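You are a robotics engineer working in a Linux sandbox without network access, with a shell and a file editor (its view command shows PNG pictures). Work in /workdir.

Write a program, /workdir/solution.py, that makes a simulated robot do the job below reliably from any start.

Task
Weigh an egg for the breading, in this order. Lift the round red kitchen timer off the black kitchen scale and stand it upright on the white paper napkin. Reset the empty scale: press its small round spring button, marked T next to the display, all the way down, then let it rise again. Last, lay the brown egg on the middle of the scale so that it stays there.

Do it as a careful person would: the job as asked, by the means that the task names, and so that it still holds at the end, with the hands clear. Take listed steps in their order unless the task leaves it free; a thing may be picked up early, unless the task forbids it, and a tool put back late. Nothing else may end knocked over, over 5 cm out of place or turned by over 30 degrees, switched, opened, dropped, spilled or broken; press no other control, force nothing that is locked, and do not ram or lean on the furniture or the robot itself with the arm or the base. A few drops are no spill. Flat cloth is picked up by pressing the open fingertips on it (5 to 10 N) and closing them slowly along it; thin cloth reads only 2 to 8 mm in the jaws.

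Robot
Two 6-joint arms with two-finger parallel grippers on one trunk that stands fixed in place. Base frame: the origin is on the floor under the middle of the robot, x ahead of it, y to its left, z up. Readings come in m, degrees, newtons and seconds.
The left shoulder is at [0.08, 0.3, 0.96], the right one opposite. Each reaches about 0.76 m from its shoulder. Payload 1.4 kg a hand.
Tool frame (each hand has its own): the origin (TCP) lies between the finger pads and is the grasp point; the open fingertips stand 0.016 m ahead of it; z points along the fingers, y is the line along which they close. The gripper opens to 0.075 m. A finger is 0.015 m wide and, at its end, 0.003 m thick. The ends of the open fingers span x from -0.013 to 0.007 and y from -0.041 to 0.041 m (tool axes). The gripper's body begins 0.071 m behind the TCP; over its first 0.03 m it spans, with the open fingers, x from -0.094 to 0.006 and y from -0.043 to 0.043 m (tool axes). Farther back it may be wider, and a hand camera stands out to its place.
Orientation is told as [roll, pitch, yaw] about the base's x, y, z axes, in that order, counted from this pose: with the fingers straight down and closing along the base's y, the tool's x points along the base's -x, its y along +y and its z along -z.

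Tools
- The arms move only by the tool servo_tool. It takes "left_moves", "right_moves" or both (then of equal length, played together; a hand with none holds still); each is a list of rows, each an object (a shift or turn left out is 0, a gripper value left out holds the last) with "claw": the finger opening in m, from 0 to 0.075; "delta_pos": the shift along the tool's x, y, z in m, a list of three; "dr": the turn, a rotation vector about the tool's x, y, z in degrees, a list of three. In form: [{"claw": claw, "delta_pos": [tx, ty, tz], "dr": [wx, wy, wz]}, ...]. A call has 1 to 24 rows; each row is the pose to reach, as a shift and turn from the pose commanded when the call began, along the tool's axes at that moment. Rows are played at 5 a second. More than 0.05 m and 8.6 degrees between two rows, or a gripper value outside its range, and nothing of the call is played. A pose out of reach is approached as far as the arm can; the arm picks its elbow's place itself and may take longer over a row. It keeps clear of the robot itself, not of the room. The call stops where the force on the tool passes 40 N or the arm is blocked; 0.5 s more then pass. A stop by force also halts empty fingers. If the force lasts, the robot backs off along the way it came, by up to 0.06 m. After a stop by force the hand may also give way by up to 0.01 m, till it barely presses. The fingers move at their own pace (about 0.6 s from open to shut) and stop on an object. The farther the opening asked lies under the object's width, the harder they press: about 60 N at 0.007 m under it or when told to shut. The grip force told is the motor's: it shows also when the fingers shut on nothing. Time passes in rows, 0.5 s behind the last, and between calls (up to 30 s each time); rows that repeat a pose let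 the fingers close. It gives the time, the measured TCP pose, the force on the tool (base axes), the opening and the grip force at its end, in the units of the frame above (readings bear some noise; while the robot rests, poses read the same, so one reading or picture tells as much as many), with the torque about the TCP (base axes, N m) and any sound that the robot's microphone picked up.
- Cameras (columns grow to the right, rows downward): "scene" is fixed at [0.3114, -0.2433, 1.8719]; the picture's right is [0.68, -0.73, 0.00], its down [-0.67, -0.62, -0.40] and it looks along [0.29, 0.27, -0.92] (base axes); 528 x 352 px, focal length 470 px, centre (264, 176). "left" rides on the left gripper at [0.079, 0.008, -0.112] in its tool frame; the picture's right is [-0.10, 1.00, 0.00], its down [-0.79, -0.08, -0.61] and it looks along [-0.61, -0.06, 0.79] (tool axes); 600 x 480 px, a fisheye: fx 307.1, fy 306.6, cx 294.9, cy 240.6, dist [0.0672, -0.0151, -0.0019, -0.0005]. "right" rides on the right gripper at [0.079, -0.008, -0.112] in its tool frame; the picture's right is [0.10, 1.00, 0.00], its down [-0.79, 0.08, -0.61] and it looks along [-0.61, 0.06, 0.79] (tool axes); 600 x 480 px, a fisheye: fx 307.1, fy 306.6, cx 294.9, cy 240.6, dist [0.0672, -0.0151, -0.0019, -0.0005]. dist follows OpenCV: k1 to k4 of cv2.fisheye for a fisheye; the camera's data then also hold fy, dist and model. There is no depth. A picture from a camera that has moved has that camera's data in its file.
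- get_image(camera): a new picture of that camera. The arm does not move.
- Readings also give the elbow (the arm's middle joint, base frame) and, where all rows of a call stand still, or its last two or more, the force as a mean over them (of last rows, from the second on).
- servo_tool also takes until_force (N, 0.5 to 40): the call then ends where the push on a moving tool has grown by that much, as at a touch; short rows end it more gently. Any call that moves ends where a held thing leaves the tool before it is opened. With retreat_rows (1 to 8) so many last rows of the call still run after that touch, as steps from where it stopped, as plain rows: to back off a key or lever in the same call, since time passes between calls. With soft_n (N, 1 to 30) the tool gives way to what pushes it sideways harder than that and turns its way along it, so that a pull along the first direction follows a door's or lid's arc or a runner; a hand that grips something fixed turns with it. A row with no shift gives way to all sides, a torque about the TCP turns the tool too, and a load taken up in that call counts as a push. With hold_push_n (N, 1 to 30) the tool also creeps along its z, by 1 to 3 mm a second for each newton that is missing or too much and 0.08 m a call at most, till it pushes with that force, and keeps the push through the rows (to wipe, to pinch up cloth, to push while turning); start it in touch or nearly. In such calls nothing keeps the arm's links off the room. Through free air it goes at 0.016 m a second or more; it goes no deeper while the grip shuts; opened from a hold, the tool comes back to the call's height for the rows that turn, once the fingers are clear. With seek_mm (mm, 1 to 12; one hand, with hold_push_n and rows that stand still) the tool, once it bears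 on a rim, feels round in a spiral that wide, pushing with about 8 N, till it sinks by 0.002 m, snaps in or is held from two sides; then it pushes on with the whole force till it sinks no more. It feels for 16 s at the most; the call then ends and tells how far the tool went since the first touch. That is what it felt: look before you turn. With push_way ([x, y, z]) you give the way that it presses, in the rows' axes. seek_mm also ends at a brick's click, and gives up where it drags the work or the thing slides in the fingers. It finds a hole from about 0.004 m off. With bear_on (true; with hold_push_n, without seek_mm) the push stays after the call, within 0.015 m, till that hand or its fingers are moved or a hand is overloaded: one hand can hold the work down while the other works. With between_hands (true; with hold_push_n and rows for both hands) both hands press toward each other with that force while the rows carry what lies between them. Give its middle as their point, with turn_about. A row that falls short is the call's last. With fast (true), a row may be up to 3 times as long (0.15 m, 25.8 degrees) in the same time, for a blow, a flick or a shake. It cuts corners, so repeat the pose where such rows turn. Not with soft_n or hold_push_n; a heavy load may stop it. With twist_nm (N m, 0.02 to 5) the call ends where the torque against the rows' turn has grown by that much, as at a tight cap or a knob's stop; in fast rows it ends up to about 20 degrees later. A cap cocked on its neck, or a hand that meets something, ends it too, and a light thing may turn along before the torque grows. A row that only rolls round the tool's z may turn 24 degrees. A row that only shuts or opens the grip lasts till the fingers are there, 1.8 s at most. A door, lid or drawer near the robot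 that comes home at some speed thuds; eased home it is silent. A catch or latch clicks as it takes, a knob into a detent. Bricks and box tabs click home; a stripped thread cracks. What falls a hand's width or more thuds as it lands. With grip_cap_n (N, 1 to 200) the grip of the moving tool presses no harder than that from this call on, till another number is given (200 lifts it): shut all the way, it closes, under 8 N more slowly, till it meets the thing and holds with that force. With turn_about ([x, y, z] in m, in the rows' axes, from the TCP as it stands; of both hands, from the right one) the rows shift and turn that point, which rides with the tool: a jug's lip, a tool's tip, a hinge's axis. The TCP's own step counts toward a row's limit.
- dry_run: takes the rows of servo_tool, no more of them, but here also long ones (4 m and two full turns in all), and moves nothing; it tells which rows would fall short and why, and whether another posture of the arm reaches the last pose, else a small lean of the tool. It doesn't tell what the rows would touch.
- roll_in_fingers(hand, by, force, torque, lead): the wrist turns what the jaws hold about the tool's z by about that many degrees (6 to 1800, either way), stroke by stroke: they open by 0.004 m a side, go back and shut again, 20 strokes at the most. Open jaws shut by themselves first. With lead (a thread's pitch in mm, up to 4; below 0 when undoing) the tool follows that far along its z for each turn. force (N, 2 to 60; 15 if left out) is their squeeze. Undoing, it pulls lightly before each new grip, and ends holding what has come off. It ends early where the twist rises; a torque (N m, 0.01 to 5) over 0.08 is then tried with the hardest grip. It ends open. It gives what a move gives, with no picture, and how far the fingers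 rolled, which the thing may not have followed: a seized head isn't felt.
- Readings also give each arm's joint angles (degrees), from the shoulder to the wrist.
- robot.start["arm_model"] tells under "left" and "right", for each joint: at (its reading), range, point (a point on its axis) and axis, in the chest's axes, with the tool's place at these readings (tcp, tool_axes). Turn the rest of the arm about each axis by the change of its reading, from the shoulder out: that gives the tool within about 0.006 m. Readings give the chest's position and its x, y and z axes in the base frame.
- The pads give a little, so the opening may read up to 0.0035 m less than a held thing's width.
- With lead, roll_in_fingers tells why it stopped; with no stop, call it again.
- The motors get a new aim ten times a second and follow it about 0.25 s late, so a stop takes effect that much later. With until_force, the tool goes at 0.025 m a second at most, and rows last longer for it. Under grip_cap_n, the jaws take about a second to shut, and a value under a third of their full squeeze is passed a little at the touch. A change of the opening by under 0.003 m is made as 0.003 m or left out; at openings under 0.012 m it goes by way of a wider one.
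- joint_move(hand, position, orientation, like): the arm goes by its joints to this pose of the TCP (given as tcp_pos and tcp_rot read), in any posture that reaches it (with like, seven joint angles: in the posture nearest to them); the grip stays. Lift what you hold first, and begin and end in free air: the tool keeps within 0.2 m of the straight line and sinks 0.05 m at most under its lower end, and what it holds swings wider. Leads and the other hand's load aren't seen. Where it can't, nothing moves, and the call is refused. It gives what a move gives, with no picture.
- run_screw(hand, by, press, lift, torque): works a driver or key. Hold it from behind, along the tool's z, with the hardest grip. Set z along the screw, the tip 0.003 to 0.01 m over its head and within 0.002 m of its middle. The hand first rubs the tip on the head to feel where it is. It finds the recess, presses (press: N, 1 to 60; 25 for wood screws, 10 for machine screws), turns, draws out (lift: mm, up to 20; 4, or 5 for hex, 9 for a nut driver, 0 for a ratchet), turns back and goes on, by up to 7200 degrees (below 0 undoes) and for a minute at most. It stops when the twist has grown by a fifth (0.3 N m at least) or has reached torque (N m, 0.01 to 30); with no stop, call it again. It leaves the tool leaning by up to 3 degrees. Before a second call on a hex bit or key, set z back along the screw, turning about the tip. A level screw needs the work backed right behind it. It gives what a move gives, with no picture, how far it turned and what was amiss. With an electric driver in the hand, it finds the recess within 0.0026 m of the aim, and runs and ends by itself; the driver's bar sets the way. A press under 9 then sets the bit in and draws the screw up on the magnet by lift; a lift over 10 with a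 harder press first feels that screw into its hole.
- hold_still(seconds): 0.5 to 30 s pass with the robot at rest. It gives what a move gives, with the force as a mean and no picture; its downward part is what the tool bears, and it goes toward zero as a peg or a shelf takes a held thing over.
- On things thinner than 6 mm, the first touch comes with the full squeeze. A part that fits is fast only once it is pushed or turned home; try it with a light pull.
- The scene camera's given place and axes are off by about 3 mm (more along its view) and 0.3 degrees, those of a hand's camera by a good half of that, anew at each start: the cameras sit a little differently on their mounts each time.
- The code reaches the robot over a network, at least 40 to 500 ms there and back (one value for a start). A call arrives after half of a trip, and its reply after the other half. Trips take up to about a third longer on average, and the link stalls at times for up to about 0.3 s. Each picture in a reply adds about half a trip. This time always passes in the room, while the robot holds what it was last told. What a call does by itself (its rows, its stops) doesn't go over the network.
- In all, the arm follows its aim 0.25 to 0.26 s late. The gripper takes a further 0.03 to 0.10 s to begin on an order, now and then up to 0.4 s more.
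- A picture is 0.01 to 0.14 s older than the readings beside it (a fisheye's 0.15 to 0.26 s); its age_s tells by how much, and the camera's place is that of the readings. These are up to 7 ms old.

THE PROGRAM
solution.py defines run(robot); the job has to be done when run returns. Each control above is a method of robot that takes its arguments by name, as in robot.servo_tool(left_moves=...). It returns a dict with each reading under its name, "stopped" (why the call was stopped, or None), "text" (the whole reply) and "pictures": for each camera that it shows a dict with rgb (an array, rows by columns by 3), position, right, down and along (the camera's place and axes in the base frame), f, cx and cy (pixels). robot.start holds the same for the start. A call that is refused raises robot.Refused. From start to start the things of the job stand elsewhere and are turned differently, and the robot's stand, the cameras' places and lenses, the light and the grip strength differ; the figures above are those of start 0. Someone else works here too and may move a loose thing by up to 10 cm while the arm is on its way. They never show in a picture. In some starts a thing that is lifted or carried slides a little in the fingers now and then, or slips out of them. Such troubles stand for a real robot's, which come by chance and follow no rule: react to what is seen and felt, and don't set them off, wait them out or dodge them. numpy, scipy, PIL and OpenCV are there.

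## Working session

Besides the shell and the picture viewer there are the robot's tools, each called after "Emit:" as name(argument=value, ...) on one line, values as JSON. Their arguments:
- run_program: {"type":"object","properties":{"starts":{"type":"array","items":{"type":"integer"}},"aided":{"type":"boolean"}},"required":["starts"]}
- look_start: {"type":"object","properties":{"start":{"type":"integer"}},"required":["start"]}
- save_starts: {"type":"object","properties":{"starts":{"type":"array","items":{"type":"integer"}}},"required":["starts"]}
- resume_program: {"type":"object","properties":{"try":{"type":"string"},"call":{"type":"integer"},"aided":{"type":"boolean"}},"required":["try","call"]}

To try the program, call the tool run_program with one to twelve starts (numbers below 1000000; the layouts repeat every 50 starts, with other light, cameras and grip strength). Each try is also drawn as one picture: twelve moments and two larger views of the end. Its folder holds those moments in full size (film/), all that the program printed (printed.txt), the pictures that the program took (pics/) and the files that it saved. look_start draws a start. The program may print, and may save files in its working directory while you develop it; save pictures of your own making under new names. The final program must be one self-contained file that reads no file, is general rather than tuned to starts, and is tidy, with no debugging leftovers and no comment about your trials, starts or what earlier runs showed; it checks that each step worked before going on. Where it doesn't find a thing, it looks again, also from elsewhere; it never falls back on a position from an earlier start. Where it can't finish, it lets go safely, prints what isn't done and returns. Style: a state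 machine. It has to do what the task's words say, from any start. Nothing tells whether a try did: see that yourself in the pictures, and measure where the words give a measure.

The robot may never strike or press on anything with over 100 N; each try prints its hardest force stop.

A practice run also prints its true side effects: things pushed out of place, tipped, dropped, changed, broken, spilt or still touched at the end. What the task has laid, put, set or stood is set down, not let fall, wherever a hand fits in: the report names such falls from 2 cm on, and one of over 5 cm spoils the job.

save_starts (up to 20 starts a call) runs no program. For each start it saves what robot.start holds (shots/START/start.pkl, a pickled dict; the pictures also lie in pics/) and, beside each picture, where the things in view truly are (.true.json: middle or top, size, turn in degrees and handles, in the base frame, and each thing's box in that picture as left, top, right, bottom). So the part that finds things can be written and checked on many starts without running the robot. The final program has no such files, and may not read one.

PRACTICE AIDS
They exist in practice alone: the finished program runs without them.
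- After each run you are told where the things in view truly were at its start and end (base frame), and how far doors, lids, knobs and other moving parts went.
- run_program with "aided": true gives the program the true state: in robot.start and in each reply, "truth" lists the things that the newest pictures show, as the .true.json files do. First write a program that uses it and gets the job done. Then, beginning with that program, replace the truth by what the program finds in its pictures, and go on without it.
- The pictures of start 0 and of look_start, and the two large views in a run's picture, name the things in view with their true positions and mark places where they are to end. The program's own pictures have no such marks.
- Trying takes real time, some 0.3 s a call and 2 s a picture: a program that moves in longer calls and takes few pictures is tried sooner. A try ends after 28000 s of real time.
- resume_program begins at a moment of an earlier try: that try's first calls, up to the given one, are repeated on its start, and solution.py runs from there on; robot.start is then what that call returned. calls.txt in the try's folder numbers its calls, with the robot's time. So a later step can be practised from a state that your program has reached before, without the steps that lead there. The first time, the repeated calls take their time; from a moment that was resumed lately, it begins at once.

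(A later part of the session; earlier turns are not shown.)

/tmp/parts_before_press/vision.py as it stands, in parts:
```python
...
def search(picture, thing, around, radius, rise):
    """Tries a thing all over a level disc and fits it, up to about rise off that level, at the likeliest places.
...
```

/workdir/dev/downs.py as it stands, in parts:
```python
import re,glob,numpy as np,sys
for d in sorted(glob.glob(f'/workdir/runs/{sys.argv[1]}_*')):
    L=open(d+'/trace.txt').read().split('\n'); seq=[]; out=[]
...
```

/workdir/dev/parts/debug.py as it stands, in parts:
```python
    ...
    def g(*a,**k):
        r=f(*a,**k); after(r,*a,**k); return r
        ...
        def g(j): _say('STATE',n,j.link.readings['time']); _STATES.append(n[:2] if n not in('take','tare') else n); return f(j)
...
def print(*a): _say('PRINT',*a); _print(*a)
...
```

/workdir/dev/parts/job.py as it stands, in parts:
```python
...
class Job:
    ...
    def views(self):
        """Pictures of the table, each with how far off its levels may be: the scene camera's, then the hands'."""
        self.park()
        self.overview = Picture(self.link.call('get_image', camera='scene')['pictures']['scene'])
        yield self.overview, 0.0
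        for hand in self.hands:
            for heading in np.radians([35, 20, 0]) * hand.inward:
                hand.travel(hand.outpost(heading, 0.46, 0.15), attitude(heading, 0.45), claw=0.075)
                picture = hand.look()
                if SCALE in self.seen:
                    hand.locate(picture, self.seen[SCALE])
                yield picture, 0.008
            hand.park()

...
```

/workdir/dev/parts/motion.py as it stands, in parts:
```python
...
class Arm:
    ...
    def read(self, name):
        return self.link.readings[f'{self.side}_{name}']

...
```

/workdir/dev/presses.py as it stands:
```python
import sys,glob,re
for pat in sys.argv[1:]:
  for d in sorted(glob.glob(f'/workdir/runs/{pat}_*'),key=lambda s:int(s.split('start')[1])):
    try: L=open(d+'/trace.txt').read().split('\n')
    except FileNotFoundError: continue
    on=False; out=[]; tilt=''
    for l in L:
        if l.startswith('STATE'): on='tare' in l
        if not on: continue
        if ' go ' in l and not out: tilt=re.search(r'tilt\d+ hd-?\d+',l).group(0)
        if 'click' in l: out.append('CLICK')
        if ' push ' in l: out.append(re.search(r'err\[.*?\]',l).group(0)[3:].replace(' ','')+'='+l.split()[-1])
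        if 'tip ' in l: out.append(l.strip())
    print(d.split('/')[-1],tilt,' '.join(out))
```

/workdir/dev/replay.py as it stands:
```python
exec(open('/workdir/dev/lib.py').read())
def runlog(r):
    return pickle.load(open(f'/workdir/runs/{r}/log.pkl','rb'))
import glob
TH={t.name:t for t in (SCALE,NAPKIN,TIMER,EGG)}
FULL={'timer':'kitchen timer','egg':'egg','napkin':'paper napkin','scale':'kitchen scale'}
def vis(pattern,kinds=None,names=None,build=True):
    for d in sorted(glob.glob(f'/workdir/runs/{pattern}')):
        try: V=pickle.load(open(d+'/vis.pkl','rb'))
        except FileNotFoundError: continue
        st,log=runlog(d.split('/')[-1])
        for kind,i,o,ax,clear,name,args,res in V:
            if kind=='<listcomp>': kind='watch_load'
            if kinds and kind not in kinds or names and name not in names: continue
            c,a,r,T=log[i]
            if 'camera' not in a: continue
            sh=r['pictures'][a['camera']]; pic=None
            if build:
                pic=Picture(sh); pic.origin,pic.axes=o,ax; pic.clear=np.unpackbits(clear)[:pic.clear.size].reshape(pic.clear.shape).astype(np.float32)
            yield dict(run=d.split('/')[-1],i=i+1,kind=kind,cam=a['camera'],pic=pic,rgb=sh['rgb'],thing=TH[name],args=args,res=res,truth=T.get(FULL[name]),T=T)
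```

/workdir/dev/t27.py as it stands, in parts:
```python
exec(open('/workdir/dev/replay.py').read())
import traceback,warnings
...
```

Emit:
run_program(starts=[107,157,158,207,117,118,55,152], aided=true)

```text
start 107: the program ran to its end; ended at 268 s after 139 calls; force stops 0; side effects: none; picture: runs/020_start107/film.png
truly, at the start (base frame, m): kitchen timer middle [0.61, 0.05, 0.935], turned -90.0 degrees; paper napkin middle [0.568, -0.172, 0.901], its own corners [[0.479, -0.14, 0.9], [0.56, -0.266, 0.9], [0.56, -0.266, 0.901], [0.479, -0.14, 0.901]], 54% lying open; kitchen scale tare button middle [0.504, -0.005, 0.919], slid to -0.0 (shut 0.0, open 0.002); egg middle [0.604, 0.202, 0.921], turned -32.0 degrees; kitchen scale pan top [0.608, 0.05, 0.918], turned -90.0 degrees; kitchen scale middle [0.59, 0.05, 0.909], turned -90.0 degrees; dial middle [0.61, 0.05, 0.966], turned to 0.0 degrees (shut 0.0, open 355.0)
truly, at the end (base frame, m): kitchen timer middle [0.569, -0.174, 0.918], turned -108.0 degrees; paper napkin middle [0.568, -0.172, 0.901], its own corners [[0.479, -0.14, 0.9], [0.56, -0.266, 0.9], [0.56, -0.266, 0.901], [0.479, -0.14, 0.901]], 54% lying open; kitchen scale tare button middle [0.504, -0.005, 0.919], slid to -0.0 (shut 0.0, open 0.002); egg middle [0.613, 0.046, 0.937], turned -30.0 degrees; kitchen scale pan top [0.608, 0.05, 0.918], turned -90.0 degrees
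truly, parts that move: kitchen scale tare button slides from 0 (shut) to 2 (open) mm: -0 at the start, -0 to 2 on the way, -0 at the end; dial turns from 0 (shut) to 355 (open) degrees: 0 at the start, 0 to 0 on the way, 0 at the end
take: the egg does not keep its place
The job is done.
su take pu su tare su take pu su take re su take pu su co su

start 157: the program ran to its end; ended at 198 s after 120 calls; force stops 0; side effects: none; picture: runs/020_start157/film.png
truly, at the start (base frame, m): kitchen timer middle [0.61, 0.05, 0.935], turned -90.0 degrees; paper napkin middle [0.568, -0.172, 0.901], its own corners [[0.479, -0.14, 0.9], [0.56, -0.266, 0.9], [0.56, -0.266, 0.901], [0.479, -0.14, 0.901]], 54% lying open; kitchen scale tare button middle [0.504, -0.005, 0.919], slid to -0.0 (shut 0.0, open 0.002); egg middle [0.604, 0.202, 0.921], turned -32.0 degrees; kitchen scale pan top [0.608, 0.05, 0.918], turned -90.0 degrees; kitchen scale middle [0.59, 0.05, 0.909], turned -90.0 degrees; dial middle [0.61, 0.05, 0.966], turned to 0.0 degrees (shut 0.0, open 355.0)
truly, at the end (base frame, m): kitchen timer middle [0.569, -0.173, 0.918], turned -108.0 degrees; paper napkin middle [0.568, -0.172, 0.901], its own corners [[0.479, -0.14, 0.9], [0.56, -0.266, 0.9], [0.56, -0.266, 0.901], [0.479, -0.14, 0.901]], 54% lying open; kitchen scale tare button middle [0.504, -0.005, 0.919], slid to -0.0 (shut 0.0, open 0.002); egg middle [0.613, 0.05, 0.937], turned -12.0 degrees; kitchen scale pan top [0.608, 0.05, 0.918], turned -90.0 degrees
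truly, parts that move: kitchen scale tare button slides from 0 (shut) to 2 (open) mm: -0 at the start, -0 to 2 on the way, -0 at the end; dial turns from 0 (shut) to 355 (open) degrees: 0 at the start, 0 to 0 on the way, 0 at the end
The job is done.
su take pu su tare su take pu su take pu su co su

start 158: the program ran to its end; ended at 149 s after 95 calls; force stops 0; side effects: none; picture: runs/020_start158/film.png
truly, at the start (base frame, m): kitchen timer middle [0.61, 0.05, 0.935], turned -90.0 degrees; paper napkin middle [0.568, -0.172, 0.901], its own corners [[0.479, -0.14, 0.9], [0.56, -0.266, 0.9], [0.56, -0.266, 0.901], [0.479, -0.14, 0.901]], 54% lying open; kitchen scale tare button middle [0.504, -0.005, 0.919], slid to -0.0 (shut 0.0, open 0.002); egg middle [0.621, 0.35, 0.921], turned -138.0 degrees; kitchen scale pan top [0.608, 0.05, 0.918], turned -90.0 degrees; kitchen scale middle [0.59, 0.05, 0.909], turned -90.0 degrees; dial middle [0.61, 0.05, 0.966], turned to 0.0 degrees (shut 0.0, open 355.0); small ramekin middle [0.695, 0.525, 0.923], turned -90.0 degrees
truly, at the end (base frame, m): kitchen timer middle [0.569, -0.171, 0.918], turned -108.0 degrees; paper napkin middle [0.568, -0.172, 0.901], its own corners [[0.479, -0.14, 0.9], [0.56, -0.266, 0.9], [0.56, -0.266, 0.901], [0.479, -0.14, 0.901]], 54% lying open; kitchen scale tare button middle [0.504, -0.005, 0.919], slid to -0.0 (shut 0.0, open 0.002); egg middle [0.602, 0.047, 0.937], turned 159.0 degrees; kitchen scale pan top [0.608, 0.05, 0.918], turned -90.0 degrees
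truly, parts that move: kitchen scale tare button slides from 0 (shut) to 2 (open) mm: -0 at the start, -0 to 2 on the way, -0 at the end; dial turns from 0 (shut) to 355 (open) degrees: 0 at the start, 0 to 0 on the way, 0 at the end
The job is done.
su take pu su tare su take pu su co su

start 207: the program ran to its end; ended at 138 s after 90 calls; force stops 0; side effects: none; picture: runs/020_start207/film.png
truly, at the start (base frame, m): kitchen timer middle [0.61, 0.05, 0.935], turned -90.0 degrees; paper napkin middle [0.568, -0.172, 0.901], its own corners [[0.479, -0.14, 0.9], [0.56, -0.266, 0.9], [0.56, -0.266, 0.901], [0.479, -0.14, 0.901]], 54% lying open; kitchen scale tare button middle [0.504, -0.005, 0.919], slid to -0.0 (shut 0.0, open 0.002); egg middle [0.604, 0.202, 0.921], turned -32.0 degrees; kitchen scale pan top [0.608, 0.05, 0.918], turned -90.0 degrees; kitchen scale middle [0.59, 0.05, 0.909], turned -90.0 degrees; dial middle [0.61, 0.05, 0.966], turned to 0.0 degrees (shut 0.0, open 355.0)
truly, at the end (base frame, m): kitchen timer middle [0.569, -0.173, 0.918], turned -108.0 degrees; paper napkin middle [0.568, -0.172, 0.901], its own corners [[0.479, -0.14, 0.9], [0.56, -0.266, 0.9], [0.56, -0.266, 0.901], [0.479, -0.14, 0.901]], 54% lying open; kitchen scale tare button middle [0.504, -0.005, 0.919], slid to -0.0 (shut 0.0, open 0.002); egg middle [0.621, 0.05, 0.937], turned -17.0 degrees; kitchen scale pan top [0.608, 0.05, 0.918], turned -90.0 degrees
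truly, parts that move: kitchen scale tare button slides from 0 (shut) to 2 (open) mm: -0 at the start, -0 to 2 on the way, -0 at the end; dial turns from 0 (shut) to 355 (open) degrees: 0 at the start, 0 to 0 on the way, 0 at the end
The job is done.
su take pu su tare su take pu su co su

start 117: the program ran to its end; ended at 132 s after 88 calls; force stops 0; side effects: none; picture: runs/020_start117/film.png
truly, at the start (base frame, m): kitchen timer middle [0.56, 0.1, 0.935], turned -90.0 degrees; paper napkin middle [0.518, -0.122, 0.901], its own corners [[0.429, -0.09, 0.9], [0.51, -0.216, 0.9], [0.51, -0.216, 0.901], [0.429, -0.09, 0.901]], 54% lying open; kitchen scale tare button middle [0.454, 0.045, 0.919], slid to -0.0 (shut 0.0, open 0.002); egg middle [0.575, 0.358, 0.921], turned 170.0 degrees; kitchen scale pan top [0.558, 0.1, 0.918], turned -90.0 degrees; dial middle [0.56, 0.1, 0.966], turned to 0.0 degrees (shut 0.0, open 355.0); kitchen scale middle [0.54, 0.1, 0.909], turned -90.0 degrees; tongs middle [0.639, -0.512, 0.915], turned -92.0 degrees; rectangular dish middle [0.722, 0.353, 0.934], turned -90.0 degrees
truly, at the end (base frame, m): kitchen timer middle [0.518, -0.12, 0.918], turned -110.0 degrees; paper napkin middle [0.518, -0.122, 0.901], its own corners [[0.429, -0.09, 0.9], [0.51, -0.216, 0.9], [0.51, -0.216, 0.901], [0.429, -0.09, 0.901]], 54% lying open; kitchen scale tare button middle [0.454, 0.045, 0.919], slid to -0.0 (shut 0.0, open 0.002); egg middle [0.554, 0.101, 0.939], turned 152.0 degrees; kitchen scale pan top [0.558, 0.1, 0.918], turned -90.0 degrees; small ramekin middle [0.645, 0.575, 0.923], turned -90.0 degrees; tongs middle [0.639, -0.512, 0.915], turned -92.0 degrees
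truly, parts that move: kitchen scale tare button slides from 0 (shut) to 2 (open) mm: -0 at the start, -0 to 2 on the way, -0 at the end; dial turns from 0 (shut) to 355 (open) degrees: 0 at the start, 0 to 0 on the way, 0 at the end
The job is done.
su take pu su tare su take pu su co su

start 118: the program ran to its end; ended at 121 s after 83 calls; force stops 0; side effects: none; picture: runs/020_start118/film.png
truly, at the start (base frame, m): kitchen timer middle [0.56, 0.1, 0.935], turned -90.0 degrees; paper napkin middle [0.518, -0.122, 0.901], its own corners [[0.429, -0.09, 0.9], [0.51, -0.216, 0.9], [0.51, -0.216, 0.901], [0.429, -0.09, 0.901]], 54% lying open; kitchen scale tare button middle [0.454, 0.045, 0.919], slid to -0.0 (shut 0.0, open 0.002); egg middle [0.39, 0.205, 0.921], turned -90.0 degrees; kitchen scale pan top [0.558, 0.1, 0.918], turned -90.0 degrees; dial middle [0.56, 0.1, 0.966], turned to 0.0 degrees (shut 0.0, open 355.0); kitchen scale middle [0.54, 0.1, 0.909], turned -90.0 degrees; tongs middle [0.639, -0.512, 0.915], turned -92.0 degrees; rectangular dish middle [0.722, 0.353, 0.934], turned -90.0 degrees
truly, at the end (base frame, m): kitchen timer middle [0.523, -0.121, 0.918], turned -110.0 degrees; paper napkin middle [0.518, -0.122, 0.901], its own corners [[0.429, -0.09, 0.9], [0.51, -0.216, 0.9], [0.51, -0.216, 0.901], [0.429, -0.09, 0.901]], 54% lying open; kitchen scale tare button middle [0.454, 0.045, 0.919], slid to -0.0 (shut 0.0, open 0.002); egg middle [0.559, 0.097, 0.937], turned -36.0 degrees; kitchen scale pan top [0.558, 0.1, 0.918], turned -90.0 degrees; tongs middle [0.639, -0.512, 0.915], turned -92.0 degrees; small ramekin middle [0.645, 0.575, 0.923], turned -90.0 degrees
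truly, parts that move: kitchen scale tare button slides from 0 (shut) to 2 (open) mm: -0 at the start, -0 to 2 on the way, -0 at the end; dial turns from 0 (shut) to 355 (open) degrees: 0 at the start, 0 to 0 on the way, 0 at the end
The job is done.
su take pu su tare su take pu su co su

start 55: the program ran to its end; ended at 135 s after 93 calls; force stops 0; side effects: none; picture: runs/020_start55/film.png
truly, at the start (base frame, m): kitchen timer middle [0.56, 0.05, 0.935], turned -90.0 degrees; paper napkin middle [0.518, -0.172, 0.901], its own corners [[0.429, -0.14, 0.9], [0.51, -0.266, 0.9], [0.51, -0.266, 0.901], [0.429, -0.14, 0.901]], 54% lying open; kitchen scale tare button middle [0.454, -0.005, 0.919], slid to -0.0 (shut 0.0, open 0.002); egg middle [0.499, 0.35, 0.921], turned -33.0 degrees; kitchen scale pan top [0.558, 0.05, 0.918], turned -90.0 degrees; dial middle [0.56, 0.05, 0.966], turned to 0.0 degrees (shut 0.0, open 355.0); kitchen scale middle [0.54, 0.05, 0.909], turned -90.0 degrees; small ramekin middle [0.645, 0.525, 0.923], turned -90.0 degrees; rectangular dish middle [0.722, 0.303, 0.934], turned -90.0 degrees; tongs middle [0.639, -0.562, 0.915], turned -92.0 degrees; fork middle [0.69, 0.445, 0.911], turned -4.0 degrees
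truly, at the end (base frame, m): kitchen timer middle [0.52, -0.171, 0.918], turned -109.0 degrees; paper napkin middle [0.518, -0.172, 0.901], its own corners [[0.429, -0.14, 0.9], [0.51, -0.266, 0.9], [0.51, -0.266, 0.901], [0.429, -0.14, 0.901]], 54% lying open; kitchen scale tare button middle [0.454, -0.005, 0.919], slid to -0.0 (shut 0.0, open 0.002); egg middle [0.572, 0.047, 0.937], turned -32.0 degrees; kitchen scale pan top [0.558, 0.05, 0.918], turned -90.0 degrees; dial middle [0.52, -0.171, 0.949], turned to 0.0 degrees (shut 0.0, open 355.0); tongs middle [0.639, -0.562, 0.915], turned -92.0 degrees; small ramekin middle [0.645, 0.525, 0.923], turned -90.0 degrees
truly, parts that move: kitchen scale tare button slides from 0 (shut) to 2 (open) mm: -0 at the start, -0 to 2 on the way, -0 at the end; dial turns from 0 (shut) to 355 (open) degrees: 0 at the start, 0 to 0 on the way, 0 at the end
The job is done.
su take pu su tare su take pu su co su

start 152: the program ran to its end; ended at 183 s after 127 calls; force stops 0; side effects: none; picture: runs/020_start152/film.png
truly, at the start (base frame, m): kitchen timer middle [0.66, -0.05, 0.935], turned -90.0 degrees; paper napkin middle [0.618, -0.272, 0.901], its own corners [[0.529, -0.24, 0.9], [0.61, -0.366, 0.9], [0.61, -0.366, 0.901], [0.529, -0.24, 0.901]], 54% lying open; kitchen scale tare button middle [0.554, -0.105, 0.919], slid to -0.0 (shut 0.0, open 0.002); egg middle [0.525, 0.24, 0.921], turned -162.0 degrees; kitchen scale pan top [0.658, -0.05, 0.918], turned -90.0 degrees; kitchen scale middle [0.64, -0.05, 0.909], turned -90.0 degrees; dial middle [0.66, -0.05, 0.966], turned to 0.0 degrees (shut 0.0, open 355.0)
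truly, at the end (base frame, m): kitchen timer middle [0.621, -0.274, 0.918], turned -103.0 degrees; paper napkin middle [0.618, -0.271, 0.901], its own corners [[0.529, -0.239, 0.9], [0.611, -0.365, 0.9], [0.611, -0.365, 0.901], [0.529, -0.239, 0.901]], 54% lying open; kitchen scale tare button middle [0.554, -0.105, 0.919], slid to -0.0 (shut 0.0, open 0.002); egg middle [0.649, -0.057, 0.937], turned 178.0 degrees; kitchen scale pan top [0.658, -0.05, 0.918], turned -90.0 degrees; dial middle [0.621, -0.274, 0.949], turned to 1.0 degrees (shut 0.0, open 355.0)
truly, parts that move: kitchen scale tare button slides from 0 (shut) to 2 (open) mm: -0 at the start, -0 to 2 on the way, -0 at the end; dial turns from 0 (shut) to 355 (open) degrees: 0 at the start, 0 to 2.3 on the way, 1 at the end
The job is done.
su take pu su tare su take pu su take pu su co su
```

```bash
cd /workdir; python3 dev/presses.py 020; python3 dev/sumr.py 020; awk '/STATE tare/{f=1} f{print}' runs/020_start107/trace.txt | cut -c1-210 | sed -n 12,140p
```

```text
020_start55 tilt24 hd36 CLICK [-1.6,-1.3,1.6]=0.0014 [-2.4,-0.5,0.6]=0.002 [-2.3,-1.7,-0.2]=0.002 [-1.3,-1.5,-1.7]=-0.0
020_start107 tilt34 hd33 CLICK [2.3,-0.0,4.3]=0.001 [1.2,1.0,2.8]=0.002 [2.0,-0.8,1.8]=0.002 [1.7,1.8,5.0]=-0.0
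020_start117 tilt20 hd-33 CLICK [2.3,-2.4,4.8]=0.0014 [2.2,-1.8,3.7]=0.002 [1.8,-1.9,2.5]=0.002 [2.2,-1.7,-0.0]=-0.0
020_start118 tilt20 hd-34 CLICK [1.3,0.7,2.8]=0.0012 [0.8,0.1,0.7]=0.002 [1.0,1.2,-0.2]=0.002 [0.6,-0.3,-2.5]=-0.0
020_start152 tilt28 hd22 CLICK [0.5,-0.0,4.4]=0.0015 [0.5,-0.8,1.4]=0.002 [0.0,0.4,0.3]=0.002 [-0.6,-2.0,-1.9]=-0.0
020_start157 tilt31 hd34 CLICK [-2.2,0.1,2.8]=0.0013 [-1.4,-1.5,2.2]=0.002 [-2.2,-0.8,0.8]=0.002 [-0.7,-0.6,-1.3]=-0.0
020_start158 tilt34 hd33 CLICK [1.4,0.0,3.1]=0.0013 [-0.4,1.5,1.8]=0.002 [0.3,-0.3,1.1]=0.002 [0.7,0.4,0.6]=-0.0
020_start207 tilt35 hd34 CLICK [1.0,1.0,6.7]=0.0003 [1.1,0.1,3.8]=0.002 [-0.4,1.3,2.7]=0.002 [1.5,1.0,3.4]=-0.0
020_start55 minbend34 maxerr10 r:tilt48/hd34/w0.061 l:tilt34/hd-32/w0.0421 
020_start107 minbend21 maxerr6 r:tilt56/hd32/w0.06 l:tilt44/hd-29/w0.042 l:tilt46/hd-24/w0.041 
      PRINT take: the egg does not keep its place
020_start117 minbend28 maxerr5 l:tilt50/hd-22/w0.0603 l:tilt34/hd-4/w0.0424 
020_start118 minbend27 maxerr5 l:tilt48/hd-22/w0.0608 l:tilt30/hd-76/w0.0412 
020_start152 minbend28 maxerr14 r:tilt54/hd23/w0.0603 l:tilt54/hd14/w0.0423 r:tilt54/hd-3/w0.0426 Tmoved#24:18@57>57 Tmoved#25:73@57>58 Tmoved#28:77@59>58 Tmoved#30:31@58>57
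020_start157 minbend23 maxerr4 r:tilt56/hd33/w0.0601 l:tilt44/hd-30/w0.0422 l:tilt48/hd-45/w0.0425 
020_start158 minbend21 maxerr4 r:tilt56/hd32/w0.0606 l:tilt44/hd35/w0.0415 
020_start207 minbend22 maxerr6 r:tilt56/hd33/w0.0602 l:tilt46/hd-39/w0.0419 
  #49 t96.4 go right [0.503, -0.01, 0.964] err[2.2, 1.1, 2.5] bend43 tilt34 hd33 op0.0 
STATE survey 96.4
  #50 t98.7 go right [0.453, -0.043, 1.03] err[0.9, 1.2, -1.0] bend53 tilt34 hd33 op0.0 
  #51 t103.5 go right [0.244, -0.484, 1.05] err[-5.0, 0.7, -0.3] bend77 tilt14 hd-45 op0.0 
    search scale [0.5943, 0.0499, 0.9] hd-0 like0.78 sup[100, 100] n[62, 24] scale@[0.59, 0.05, 0.909] y-90.0 t0
    search napkin [0.5739, -0.1714, 0.9] hd123 like0.82 sup[100] n[44] napkin@[0.568, -0.172, 0.901] yNone tNone
    search timer [0.5733, -0.1755, 0.9] hd0 like0.98 sup[100, 0, 55, 62] n[24, 11, 11, 24] timer@[0.569, -0.174, 0.918] y-108.0 t0
    search timer [0.5733, -0.1755, 0.9] hd0 like0.98 sup[100, 0, 55, 62] n[24, 11, 11, 24] timer@[0.569, -0.174, 0.918] y-108.0 t0
    search egg [0.608, 0.2019, 0.9] hd154 like0.80 sup[100] n[24] egg@[0.604, 0.202, 0.921] y-32.0 t0
    search egg [0.6081, 0.2019, 0.9] hd154 like0.80 sup[100] n[24] egg@[0.604, 0.202, 0.921] y-32.0 t0
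STATE take 103.5
    grip left cost1.4 hd-20 tilt44 h0.023 goal[16.0, 0.0, 18.0] scale
  #53 t108.4 go left [0.446, 0.354, 1.03] err[-0.5, 0.6, 0.1] bend47 tilt14 hd8 op0.0749 
    mount [-1.1, 1.4, -0.2] [0.4447, 0.3533, 1.0296] hd-172 like0.00 sup[67, 67] n[39, 39]
  #55 t112.5 go left [0.504, 0.092, 1.035] err[0.2, -0.0, 1.8] bend39 tilt32 hd-25 op0.0749 
    locate True shift[0.4, 4.8, -0.9] twist[0.3, 1.0, -1.4] [0.5961, 0.0446, 0.9026] hd-1 like0.95 sup[100, 100] n[133, 43]
  #57 t115.9 go left [0.511, 0.23, 1.03] err[1.5, -1.9, -0.6] bend77 tilt44 hd-20 op0.0679 
  #58 t118.1 go left [0.548, 0.224, 0.993] err[0.8, 1.1, 1.3] bend74 tilt44 hd-20 op0.0679 
    search egg [0.6042, 0.2101, 0.904] hd147 like0.95 sup[100] n[42] egg@[0.604, 0.202, 0.921] y-32.0 t0
    grip left cost1.4 hd-29 tilt44 h0.023 goal[16.0, 0.0, 18.0] scale
    search egg [0.6015, 0.2103, 0.8994] hd147 like0.95 sup[100] n[42] egg@[0.604, 0.202, 0.921] y-32.0 t0
  #62 t124.0 go left [0.559, 0.234, 0.935] err[0.6, -0.4, 0.5] bend80 tilt44 hd-29 op0.0679 
    follow [0.6014, 0.21, 0.8979] hd143 like0.96 sup[100] n[44] egg@[0.604, 0.202, 0.921] y-32.0 t0
  #64 t127.2 go left [0.598, 0.212, 0.923] err[0.8, 0.3, 0.3] bend67 tilt44 hd-29 op0.0679 
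    follow [0.6016, 0.2065, 0.8997] hd149 like0.93 sup[100] n[59] egg@[0.604, 0.202, 0.921] y-32.0 t0
  #66 t129.3 go left [0.598, 0.208, 0.923] err[-0.3, -0.5, -0.1] bend67 tilt44 hd-29 op0.0679 
    follow [0.602, 0.2062, 0.9] hd148 like0.97 sup[100] n[59] egg@[0.604, 0.202, 0.921] y-32.0 t0
    seize 0.042 [13.4, -0.2, 19.1] egg@[0.604, 0.202, 0.921] y-32.0 t0
STATE put 133.4
  #69 t135.4 go left [0.599, 0.208, 0.939] err[-0.4, 0.1, -2.4] bend64 tilt44 hd-29 op0.042 egg@[0.604, 0.202, 0.933] y-32.0 t0
  #70 t136.9 go left [0.6, 0.193, 0.939] err[3.3, -0.8, 2.8] bend63 tilt45 hd-29 op0.042 egg@[0.608, 0.186, 0.939] y-31.0 t0
    load [14.7, -0.4, 17.0] [0.6041, 0.1907, 0.9194] [0.6041, 0.1907, 0.9194] hd-36 like0.69 sup[100] n[39] egg@[0.608, 0.186, 0.939] y-31.0 t0
  #72 t140.1 go left [0.602, 0.192, 0.956] err[-0.3, 0.1, -1.3] bend59 tilt44 hd-29 op0.042 egg@[0.607, 0.186, 0.952] y-31.0 t0
  #73 t142.5 go left [0.605, 0.129, 0.956] err[0.2, 0.7, 0.1] bend53 tilt44 hd-27 op0.042 egg@[0.611, 0.125, 0.953] y-29.0 t1
    load [14.6, 0.0, 17.6] [0.6069, 0.1288, 0.9337] [0.607, 0.1288, 0.9337] hd-37 like0.65 sup[100] n[39] egg@[0.611, 0.125, 0.953] y-29.0 t1
  #75 t146.0 go left [0.609, 0.051, 0.957] err[-0.8, 0.4, 0.0] bend37 tilt44 hd-25 op0.042 egg@[0.614, 0.047, 0.953] y-27.0 t1
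    load [13.9, 0.0, 18.8] [0.6107, 0.0499, 0.9337] [0.6107, 0.0499, 0.9337] hd-30 like0.58 sup[100] n[39] egg@[0.614, 0.047, 0.953] y-27.0 t1
    locate True shift[4.0, 4.7, -4.3] twist[0.8, 1.0, -1.5] [0.5908, 0.0503, 0.9024] hd0 like0.27 sup[100, 100] n[106, 38]
  #78 push err[-1.2, 0.5, -4.1] z0.9464 F[4.9, -2.2, 0.3] egg@[0.609, 0.048, 0.939] y-27.0 t1
  #79 push err[0.1, -0.2, -0.6] z0.9469 F[5.5, -1.6, 0.9] egg@[0.61, 0.047, 0.94] y-27.0 t1
  #80 push err[1.0, -0.9, 1.4] z0.9459 F[9.0, -3.7, 2.7] egg@[0.611, 0.046, 0.939] y-27.0 t1
  #81 push err[2.7, -1.0, 4.4] z0.9459 F[7.3, -3.4, 1.7] egg@[0.613, 0.046, 0.939] y-27.0 t1
  #82 push err[4.4, -2.2, 7.5] z0.946 F[10.6, -4.6, 3.5] egg@[0.615, 0.045, 0.939] y-27.0 t1
  #83 push err[4.6, -1.9, 7.2] z0.9457 F[1.0, -1.2, 1.2] egg@[0.615, 0.045, 0.939] y-27.0 t1
  #86 t161.4 go left [0.572, 0.068, 0.966] err[-0.8, -0.5, -0.7] bend61 tilt46 hd-25 op0.0749 
STATE survey 161.4
  #87 t163.6 go left [0.512, 0.095, 1.03] err[-0.4, -0.4, 1.5] bend69 tilt46 hd-25 op0.0749 
  #88 t168.2 go left [0.244, 0.484, 1.05] err[-1.1, -2.0, -0.7] bend80 tilt14 hd45 op0.0749 
    search scale [0.5941, 0.0503, 0.9] hd0 like0.76 sup[98, 100] n[62, 24] scale@[0.59, 0.05, 0.909] y-90.0 t0
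    search napkin [0.5739, -0.1714, 0.9] hd123 like0.82 sup[100] n[44] napkin@[0.568, -0.172, 0.901] yNone tNone
    search timer [0.5732, -0.1755, 0.9] hd0 like0.98 sup[100, 0, 55, 62] n[24, 11, 11, 24] timer@[0.569, -0.174, 0.918] y-108.0 t0
    search timer [0.5732, -0.1755, 0.9] hd0 like0.98 sup[100, 0, 55, 62] n[24, 11, 11, 24] timer@[0.569, -0.174, 0.918] y-108.0 t0
    search egg [0.6255, 0.0468, 0.918] hd163 like0.92 sup[100] n[24] egg@[0.624, 0.048, 0.937] y-30.0 t25
    search egg [0.6263, 0.0465, 0.918] hd-28 like0.92 sup[100] n[24] egg@[0.624, 0.048, 0.937] y-30.0 t25
STATE take 168.2
    grip left cost1.4 hd-24 tilt46 h0.023 goal[16.0, 0.0, 18.0] scale
  #90 t175.0 go left [0.551, 0.08, 1.03] err[0.4, 1.8, 1.5] bend54 tilt46 hd-24 op0.0679 
  #91 t176.4 go left [0.568, 0.073, 1.011] err[-1.5, -0.3, -0.6] bend52 tilt46 hd-24 op0.0679 
    locate True shift[2.0, 5.2, -3.0] twist[0.4, 1.4, -1.2] [0.5963, 0.0486, 0.8989] hd0 like0.53 sup[93, 100] n[121, 40]
    search egg [0.6245, 0.0491, 0.9172] hd134 like0.93 sup[100] n[40] egg@[0.624, 0.048, 0.937] y-30.0 t25
    grip left cost1.5 hd-44 tilt48 h0.023 goal[16.0, 0.0, 18.0] scale
  #93 t180.0 go left [0.578, 0.094, 1.011] err[-0.7, -1.4, 0.8] bend51 tilt48 hd-44 op0.0679 
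    locate True shift[1.4, 4.4, -2.5] twist[0.9, 0.9, -1.7] [0.5952, 0.0528, 0.8999] hd0 like0.68 sup[91, 100] n[127, 49]
    search egg [0.6256, 0.0504, 0.917] hd-15 like0.94 sup[100] n[41] egg@[0.624, 0.048, 0.937] y-30.0 t25
    grip left cost1.5 hd-14 tilt48 h0.023 goal[16.0, 0.0, 18.0] scale
  #95 t184.1 go left [0.563, 0.066, 1.011] err[1.1, 1.0, -0.9] bend54 tilt48 hd-14 op0.0679 
    locate True shift[2.5, 4.3, -3.8] twist[0.3, 1.2, -1.0] [0.5931, 0.0486, 0.9026] hd0 like0.42 sup[90, 100] n[106, 32]
    search egg [0.6272, 0.0486, 0.9157] hd143 like0.79 sup[100] n[40] egg@[0.624, 0.048, 0.937] y-30.0 t25
    grip left cost1.4 hd-34 tilt46 h0.023 goal[16.0, 0.0, 18.0] scale
  #97 t187.9 go left [0.574, 0.084, 1.011] err[0.0, -0.0, -1.7] bend52 tilt46 hd-34 op0.0679 
    locate True shift[1.0, 3.4, -2.6] twist[0.8, 1.3, -1.3] [0.5964, 0.0521, 0.901] hd0 like0.62 sup[93, 100] n[128, 47]
    search egg [0.6258, 0.0481, 0.9167] hd117 like0.94 sup[100] n[41] egg@[0.624, 0.048, 0.937] y-30.0 t25
    grip left cost2.0 hd-54 tilt50 h0.023 goal[16.0, 0.0, 18.0] scale
  #99 t191.6 go left [0.588, 0.1, 1.011] err[0.0, -0.5, 1.8] bend45 tilt50 hd-54 op0.0679 
    locate True shift[2.1, 5.2, -2.4] twist[1.1, 0.7, -2.0] [0.5934, 0.0502, 0.9003] hd0 like0.71 sup[90, 100] n[127, 41]
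    search egg [0.6272, 0.0492, 0.916] hd-12 like0.93 sup[100] n[42] egg@[0.624, 0.048, 0.937] y-30.0 t25
    grip left cost1.6 hd-24 tilt46 h0.023 goal[16.0, 0.0, 18.0] scale
  #101 t195.7 go left [0.569, 0.075, 1.011] err[-0.3, 0.2, 1.6] bend52 tilt46 hd-24 op0.0679 
    locate True shift[2.2, 4.9, -2.7] twist[0.5, 1.4, -1.1] [0.5943, 0.0483, 0.9029] hd0 like0.54 sup[93, 100] n[123, 41]
    search egg [0.6262, 0.0483, 0.9165] hd128 like0.92 sup[100] n[41] egg@[0.624, 0.048, 0.937] y-30.0 t25
    grip left cost1.6 hd-44 tilt48 h0.023 goal[16.0, 0.0, 18.0] scale
  #103 t199.6 go left [0.58, 0.093, 1.011] err[-0.2, -0.0, -0.5] bend51 tilt48 hd-44 op0.0679 
    locate True shift[1.4, 4.4, -2.4] twist[1.0, 1.1, -1.7] [0.5955, 0.0522, 0.9007] hd0 like0.69 sup[91, 100] n[129, 49]
    search egg [0.6252, 0.0507, 0.9172] hd-14 like0.97 sup[100] n[42] egg@[0.624, 0.048, 0.937] y-30.0 t25
    grip left cost1.4 hd-14 tilt46 h0.023 goal[16.0, 0.0, 18.0] scale
  #105 t204.0 go left [0.563, 0.066, 1.011] err[0.7, 0.1, 1.0] bend50 tilt46 hd-14 op0.0679 
    locate True shift[2.2, 4.2, -3.5] twist[0.3, 1.2, -1.1] [0.593, 0.0487, 0.9021] hd0 like0.41 sup[91, 100] n[118, 31]
    search egg [0.6279, 0.0483, 0.9154] hd137 like0.86 sup[100] n[40] egg@[0.624, 0.048, 0.937] y-30.0 t25
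PRINT take: the egg does not keep its place
STATE recover 204.0
STATE survey 204.0
  #107 t206.3 go left [0.549, 0.073, 1.03] err[-1.0, 0.7, -3.8] bend53 tilt45 hd-14 op0.0679 
  #108 t211.3 go left [0.244, 0.484, 1.05] err[-1.5, -2.2, -0.7] bend80 tilt14 hd45 op0.0679 
    search scale [0.5942, 0.0499, 0.9] hd-0 like0.76 sup[100, 100] n[62, 24] scale@[0.59, 0.05, 0.909] y-90.0 t0
    search napkin [0.5739, -0.1714, 0.9] hd123 like0.82 sup[100] n[44] napkin@[0.568, -0.172, 0.901] yNone tNone
    search timer [0.5733, -0.1755, 0.9] hd0 like0.98 sup[100, 0, 55, 62] n[24, 11, 11, 24] timer@[0.569, -0.174, 0.918] y-108.0 t0
    search timer [0.5733, -0.1755, 0.9] hd0 like0.98 sup[100, 0, 55, 62] n[24, 11, 11, 24] timer@[0.569, -0.174, 0.918] y-108.0 t0
    search egg [0.6262, 0.0466, 0.918] hd162 like0.93 sup[100] n[24] egg@[0.624, 0.048, 0.937] y-30.0 t25
    search egg [0.6261, 0.0463, 0.918] hd-16 like0.92 sup[100] n[24] egg@[0.624, 0.048, 0.937] y-30.0 t25
STATE take 211.3
    grip left cost1.4 hd-24 tilt46 h0.023 goal[16.0, 0.0, 18.0] scale
  #110 t217.9 go left [0.55, 0.08, 1.03] err[-0.6, 2.3, -0.6] bend56 tilt46 hd-24 op0.0679 
  #111 t219.3 go left [0.568, 0.072, 1.011] err[-0.5, -0.9, 0.7] bend53 tilt46 hd-24 op0.0679 
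    locate True shift[2.4, 4.7, -2.7] twist[0.6, 1.5, -0.9] [0.5947, 0.0495, 0.902] hd0 like0.49 sup[93, 100] n[122, 39]
    search egg [0.624, 0.0494, 0.9176] hd-19 like0.92 sup[100] n[40] egg@[0.624, 0.048, 0.937] y-30.0 t25
    grip left cost1.4 hd-24 tilt46 h0.023 goal[16.0, 0.0, 18.0] scale
    locate True shift[2.4, 4.9, -2.9] twist[0.7, 1.4, -0.9] [0.5941, 0.0499, 0.9005] hd-0 like0.49 sup[92, 100] n[122, 39]
    search egg [0.6242, 0.0499, 0.9176] hd-13 like0.93 sup[100] n[41] egg@[0.624, 0.048, 0.937] y-30.0 t25
  #115 t225.6 go left [0.579, 0.07, 0.953] err[1.6, 0.8, 2.3] bend62 tilt46 hd-24 op0.0679 
    follow [0.6279, 0.0511, 0.9179] hd-19 like0.65 sup[89] n[44] egg@[0.624, 0.048, 0.937] y-30.0 t25
  #117 t229.0 go left [0.624, 0.053, 0.941] err[1.8, -0.8, 0.9] bend41 tilt46 hd-24 op0.0679 
    follow [0.6256, 0.0517, 0.9191] hd-22 like0.63 sup[80] n[61] egg@[0.624, 0.048, 0.937] y-30.0 t25
    seize 0.041 [16.5, -0.7, 15.1] egg@[0.624, 0.048, 0.937] y-30.0 t25
STATE put 232.9
  #120 t234.9 go left [0.626, 0.052, 0.956] err[0.5, -0.8, -0.2] bend35 tilt46 hd-25 op0.041 egg@[0.625, 0.048, 0.953] y-30.0 t25
  #121 t236.4 go left [0.611, 0.05, 0.956] err[-0.0, 1.5, -5.3] bend44 tilt45 hd-24 op0.041 egg@[0.61, 0.05, 0.946] y-30.0 t25
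    load [16.3, -0.5, 16.1] [0.6107, 0.0514, 0.9282] [0.6107, 0.0514, 0.9282] hd-30 like0.62 sup[97] n[38] egg@[0.61, 0.05, 0.946] y-30.0 t25
    locate True shift[4.0, 4.7, -6.0] twist[0.9, 1.2, -1.3] [0.5926, 0.0505, 0.9025] hd-0 like0.26 sup[95, 100] n[106, 45]
  #124 push err[0.8, 0.5, 0.5] z0.9523 F[6.2, -3.2, 0.4] egg@[0.608, 0.05, 0.945] y-30.0 t25
  #125 push err[1.4, 0.3, 3.1] z0.9519 F[8.1, -2.1, 0.6] egg@[0.609, 0.049, 0.944] y-30.0 t25
  #126 push err[0.2, -0.2, 1.2] z0.947 F[-0.2, 0.9, -1.9] egg@[0.608, 0.049, 0.94] y-30.0 t25
  #127 push err[0.9, -0.7, 3.1] z0.9459 F[6.1, -2.2, 0.6] egg@[0.608, 0.048, 0.939] y-30.0 t25
  #128 push err[2.1, -1.7, 4.3] z0.9441 F[4.7, -1.6, 2.8] egg@[0.61, 0.047, 0.937] y-30.0 t25
  #129 push err[2.6, -1.7, 7.0] z0.9438 F[0.1, -0.7, 1.0] egg@[0.61, 0.047, 0.937] y-30.0 t25
  #130 push err[5.3, -3.0, 9.7] z0.9435 F[-0.9, 0.7, 2.2] egg@[0.613, 0.046, 0.937] y-30.0 t25
  #131 push err[5.5, -2.7, 10.8] z0.9446 F[5.4, -2.4, 0.6] egg@[0.613, 0.046, 0.937] y-30.0 t25
  #134 t254.1 go left [0.575, 0.066, 0.964] err[0.4, -0.7, 0.2] bend63 tilt48 hd-24 op0.0749 
STATE survey 254.1
  #135 t256.2 go left [0.515, 0.092, 1.03] err[0.4, -0.2, 1.2] bend71 tilt48 hd-24 op0.0749 
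```

```bash
cd /workdir; cat > dev/eggend.py <<'E'
import sys,glob,re,pickle,numpy as np
O=[]
for pat in sys.argv[1:]:
  for d in sorted(glob.glob(f'/workdir/runs/{pat}_*'),key=lambda s:int(s.split('start')[1])):
    try: L=open(d+'/trace.txt').read().split('\n')
    except FileNotFoundError: continue
    sc=None; last=None; out=[]; st=''
    for l in L:
        m=re.search(r'scale@(\[.*?\])',l)
        if m: sc=np.array(eval(m.group(1)))
        if l.startswith('STATE'): prev,st=st,l.split()[1]
        if l.startswith('    grip'): g=l.split()
        m=re.search(r'egg@(\[.*?\]) y(\S+) t(\S+)',l)
        if m and ' push ' in l: last=np.array(eval(m.group(1)))
        if m and 'search egg' in l and st=='survey' and last is not None:
            e=np.array(eval(m.group(1))); c=sc[:2]+[0.018,0]
            out.append(f"set{np.round((last[:2]-c)*1e3)} rest{np.round((e[:2]-c)*1e3)} t{m.group(3)} y{m.group(2)} {g[1][0]} {g[4]} {g[6]}"); O.append([*(last[:2]-c),*(e[:2]-c)]); last=None
    if out: print(d.split('/')[-1],' | '.join(out))
O=np.array(O)*1e3; O=O[np.abs(O).max(1)<30]; print(O.mean(0).round(1),O.std(0).round(1))
E
python3 dev/eggend.py 013 014 015 016 017 019 020; ls start0/pics
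```

```text
013_start2 set[-37.  35.] rest[-37.  34.] t0 y159.0 l tilt54 goal[-19.0, | set[-2.  0.] rest[-3. -7.] t25 y-173.0 r tilt56 goal[16.0,
013_start17 set[-6. -1.] rest[-6. -1.] t0 y167.0 l tilt34 goal[16.0,
013_start19 set[ 3. -1.] rest[ 4. -1.] t0 y-2.0 l tilt38 goal[16.0,
013_start52 set[-39.  34.] rest[-45.  30.] t25 y151.0 l tilt54 goal[-19.0, | set[-1. -2.] rest[-2. -2.] t25 y-171.0 r tilt56 goal[16.0,
013_start57 set[ 3. -4.] rest[ 2. -3.] t0 y-27.0 l tilt46 goal[16.0,
013_start58 set[-7.  2.] rest[-13.  -3.] t25 y157.0 l tilt44 goal[16.0,
013_start62 set[ 1. -6.] rest[ 9. -5.] t25 y-52.0 l tilt48 goal[16.0,
013_start102 set[-22.  12.] rest[-28.  11.] t25 y141.0 l tilt56 goal[7.4, | set[-2.  1.] rest[-3.  3.] t25 y-180.0 r tilt56 goal[16.0,
014_start50 set[ 2. -1.] rest[1. 0.] t25 y-27.0 l tilt50 goal[16.0,
014_start54 set[-1. -2.] rest[-1. -3.] t25 y164.0 l tilt36 goal[16.0,
014_start55 set[ 1. -4.] rest[ 2. -3.] t25 y-31.0 l tilt34 goal[16.0,
015_start51 set[-7.  1.] rest[-13.  -3.] t25 y155.0 l tilt50 goal[16.0,
015_start53 set[ 3. -2.] rest[7. 1.] t25 y-22.0 l tilt40 goal[16.0,
015_start55 set[-1. -3.] rest[ 0. -2.] t25 y-40.0 l tilt34 goal[16.0,
015_start56 set[-6.  1.] rest[-5.  4.] t12 y133.0 l tilt54 goal[16.0,
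015_start57 set[ 3. -4.] rest[11. -1.] t25 y-30.0 l tilt46 goal[16.0,
015_start59 set[ 7. -7.] rest[14. -3.] t25 y-29.0 l tilt28 goal[16.0,
016_start60 set[ 3. -3.] rest[9. 2.] t25 y-23.0 l tilt52 goal[16.0,
016_start61 set[3. 2.] rest[8. 8.] t25 y1.0 l tilt34 goal[16.0,
016_start64 set[48. 32.] rest[48. 33.] t0 y-17.0 l tilt52 goal[16.0, | set[ 2. -1.] rest[8. 3.] t25 y-26.0 l tilt56 goal[16.0,
016_start65 set[57. 10.] rest[57.  9.] t25 y162.0 l tilt40 goal[16.0, | set[0. 0.] rest[0. 0.] t25 y148.0 l tilt44 goal[16.0,
016_start66 set[ 5. -3.] rest[ 5. -3.] t12 y-12.0 l tilt36 goal[16.0,
016_start67 set[-7. -1.] rest[-14.  -1.] t25 y146.0 l tilt34 goal[16.0,
016_start68 set[-2.  0.] rest[-1. -7.] t25 y-132.0 r tilt52 goal[16.0,
017_start63 set[-9.  5.] rest[-13.   3.] t25 y143.0 l tilt26 goal[16.0, | set[ 4. -3.] rest[ 4. -3.] t25 y154.0 l tilt30 goal[16.0,
019_start100 set[ 6. -4.] rest[ 6. -4.] t12 y-19.0 l tilt50 goal[16.0,
019_start103 set[ 4. -7.] rest[ 3. -5.] t119 y162.0 l tilt40 goal[16.0,
019_start106 set[-5.  0.] rest[-6. -1.] t25 y155.0 l tilt54 goal[16.0,
019_start107 set[ 5. -4.] rest[12. -1.] t25 y-32.0 l tilt44 goal[16.0,
019_start108 set[-1. -1.] rest[-1. -1.] t114 y144.0 l tilt44 goal[16.0,
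019_start112 set[ 2. -5.] rest[ 3. -5.] t25 y-40.0 l tilt48 goal[16.0,
019_start114 set[ 2. -5.] rest[ 2. -4.] t25 y-43.0 l tilt52 goal[16.0,
019_start117 set[ 0. -2.] rest[-5. -7.] t25 y152.0 l tilt34 goal[16.0,
019_start118 set[ 4. -5.] rest[12. -4.] t25 y-42.0 l tilt30 goal[16.0,
019_start152 set[-36.  34.] rest[-36.  33.] t0 y155.0 l tilt54 goal[-19.0, | set[1. 1.] rest[0. 2.] t12 y-176.0 r tilt54 goal[16.0,
020_start55 set[ 5. -6.] rest[14. -3.] t25 y-32.0 l tilt34 goal[16.0,
020_start107 set[ 7. -5.] rest[16. -2.] t25 y-30.0 l tilt44 goal[16.0, | set[ 5. -4.] rest[ 5. -4.] t25 y-30.0 l tilt46 goal[16.0,
020_start117 set[-4.  1.] rest[-4.  1.] t0 y152.0 l tilt34 goal[16.0,
020_start118 set[ 0. -3.] rest[ 1. -3.] t25 y-36.0 l tilt30 goal[16.0,
020_start152 set[-35.  34.] rest[-35.  34.] t0 y155.0 l tilt54 goal[-19.0, | set[-3. -1.] rest[-9. -7.] t25 y178.0 r tilt54 goal[16.0,
020_start157 set[ 8. -5.] rest[16. -2.] t25 y-31.0 l tilt44 goal[16.0, | set[ 5. -1.] rest[5. 0.] t25 y-12.0 l tilt48 goal[16.0,
020_start158 set[-2.  1.] rest[-6. -3.] t25 y159.0 l tilt44 goal[16.0,
020_start207 set[ 5. -4.] rest[13.  0.] t25 y-17.0 l tilt46 goal[16.0,
[ 0.2 -1.8  1.3 -1.5] [5.3 3.3 8.9 3.6]
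000_left.json
000_left.png
000_right.json
000_right.png
000_scene.json
000_scene.png
```

View /workdir/runs/020_start157/film.png

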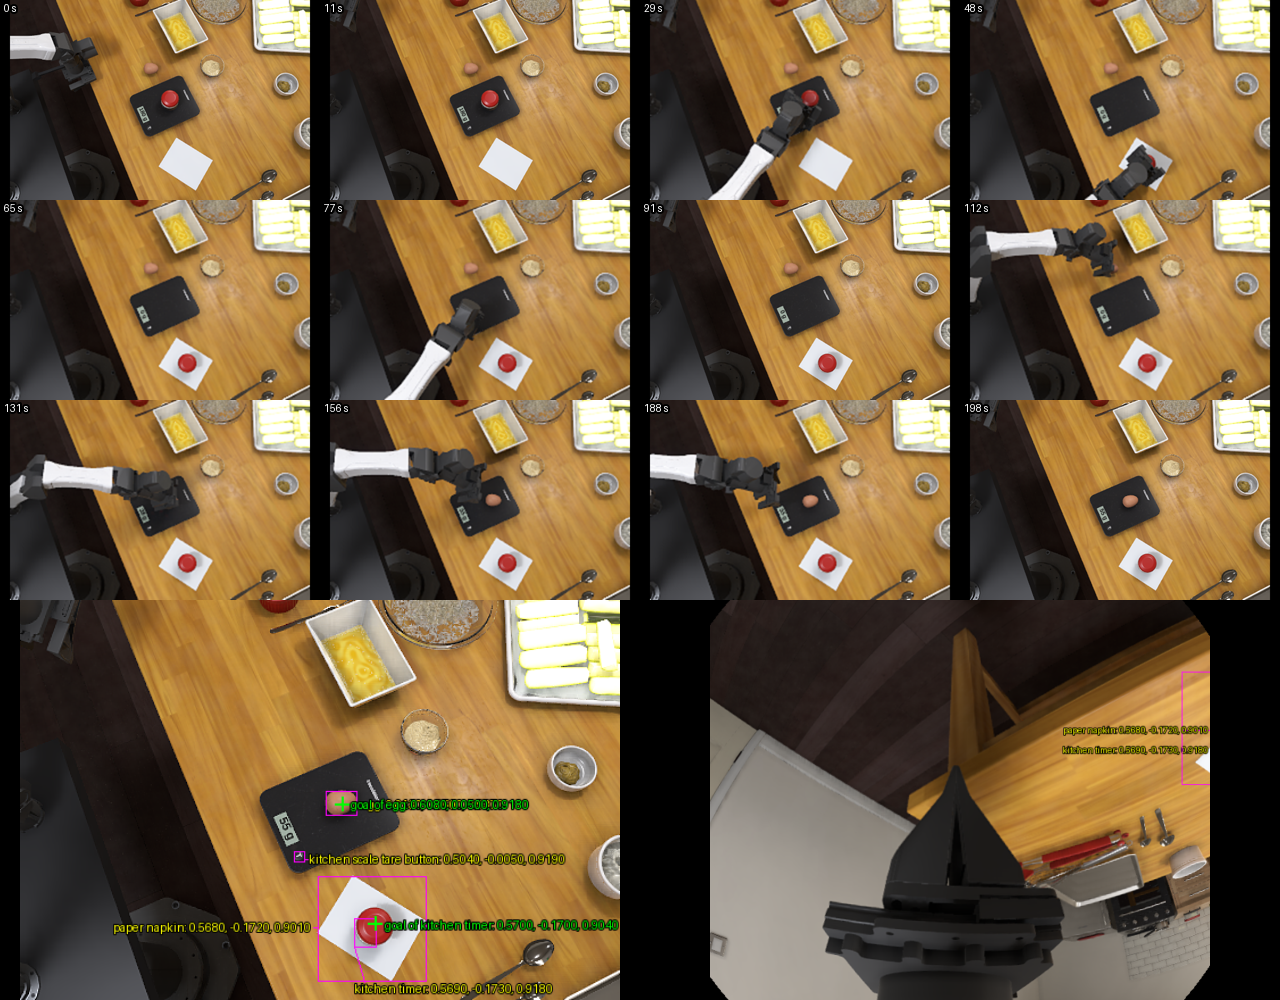

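```bash
cd /workdir; cat > dev/t29.py <<'E'
exec(open('/workdir/dev/replay.py').read())
ims=[]
for d in sorted(glob.glob(f'/workdir/runs/{sys.argv[1]}_*')):
    st,log=runlog(d.split('/')[-1])
    for i,(c,a,r,T) in enumerate(log):
        if c=='get_image' and a['camera']!='scene' and T['kitchen scale tare button'].get('now',0)>0.001:
            im=r['pictures'][a['camera']]['rgb'][150:250,240:360]
            im=cv2.resize((255*(im/255.)**0.6).astype(np.uint8),None,fx=2.5,fy=2.5,interpolation=cv2.INTER_CUBIC)
            cv2.putText(im,d.split('start')[1],(5,20),0,0.6,(255,0,0),2); ims.append(im)
while len(ims)%4: ims.append(0*ims[0])
cv2.imwrite('/tmp/m1.png',np.vstack([np.hstack(ims[i:i+4]) for i in range(0,len(ims),4)])[...,::-1])
E
python3 dev/t29.py 020
```

```text
(no output)
```

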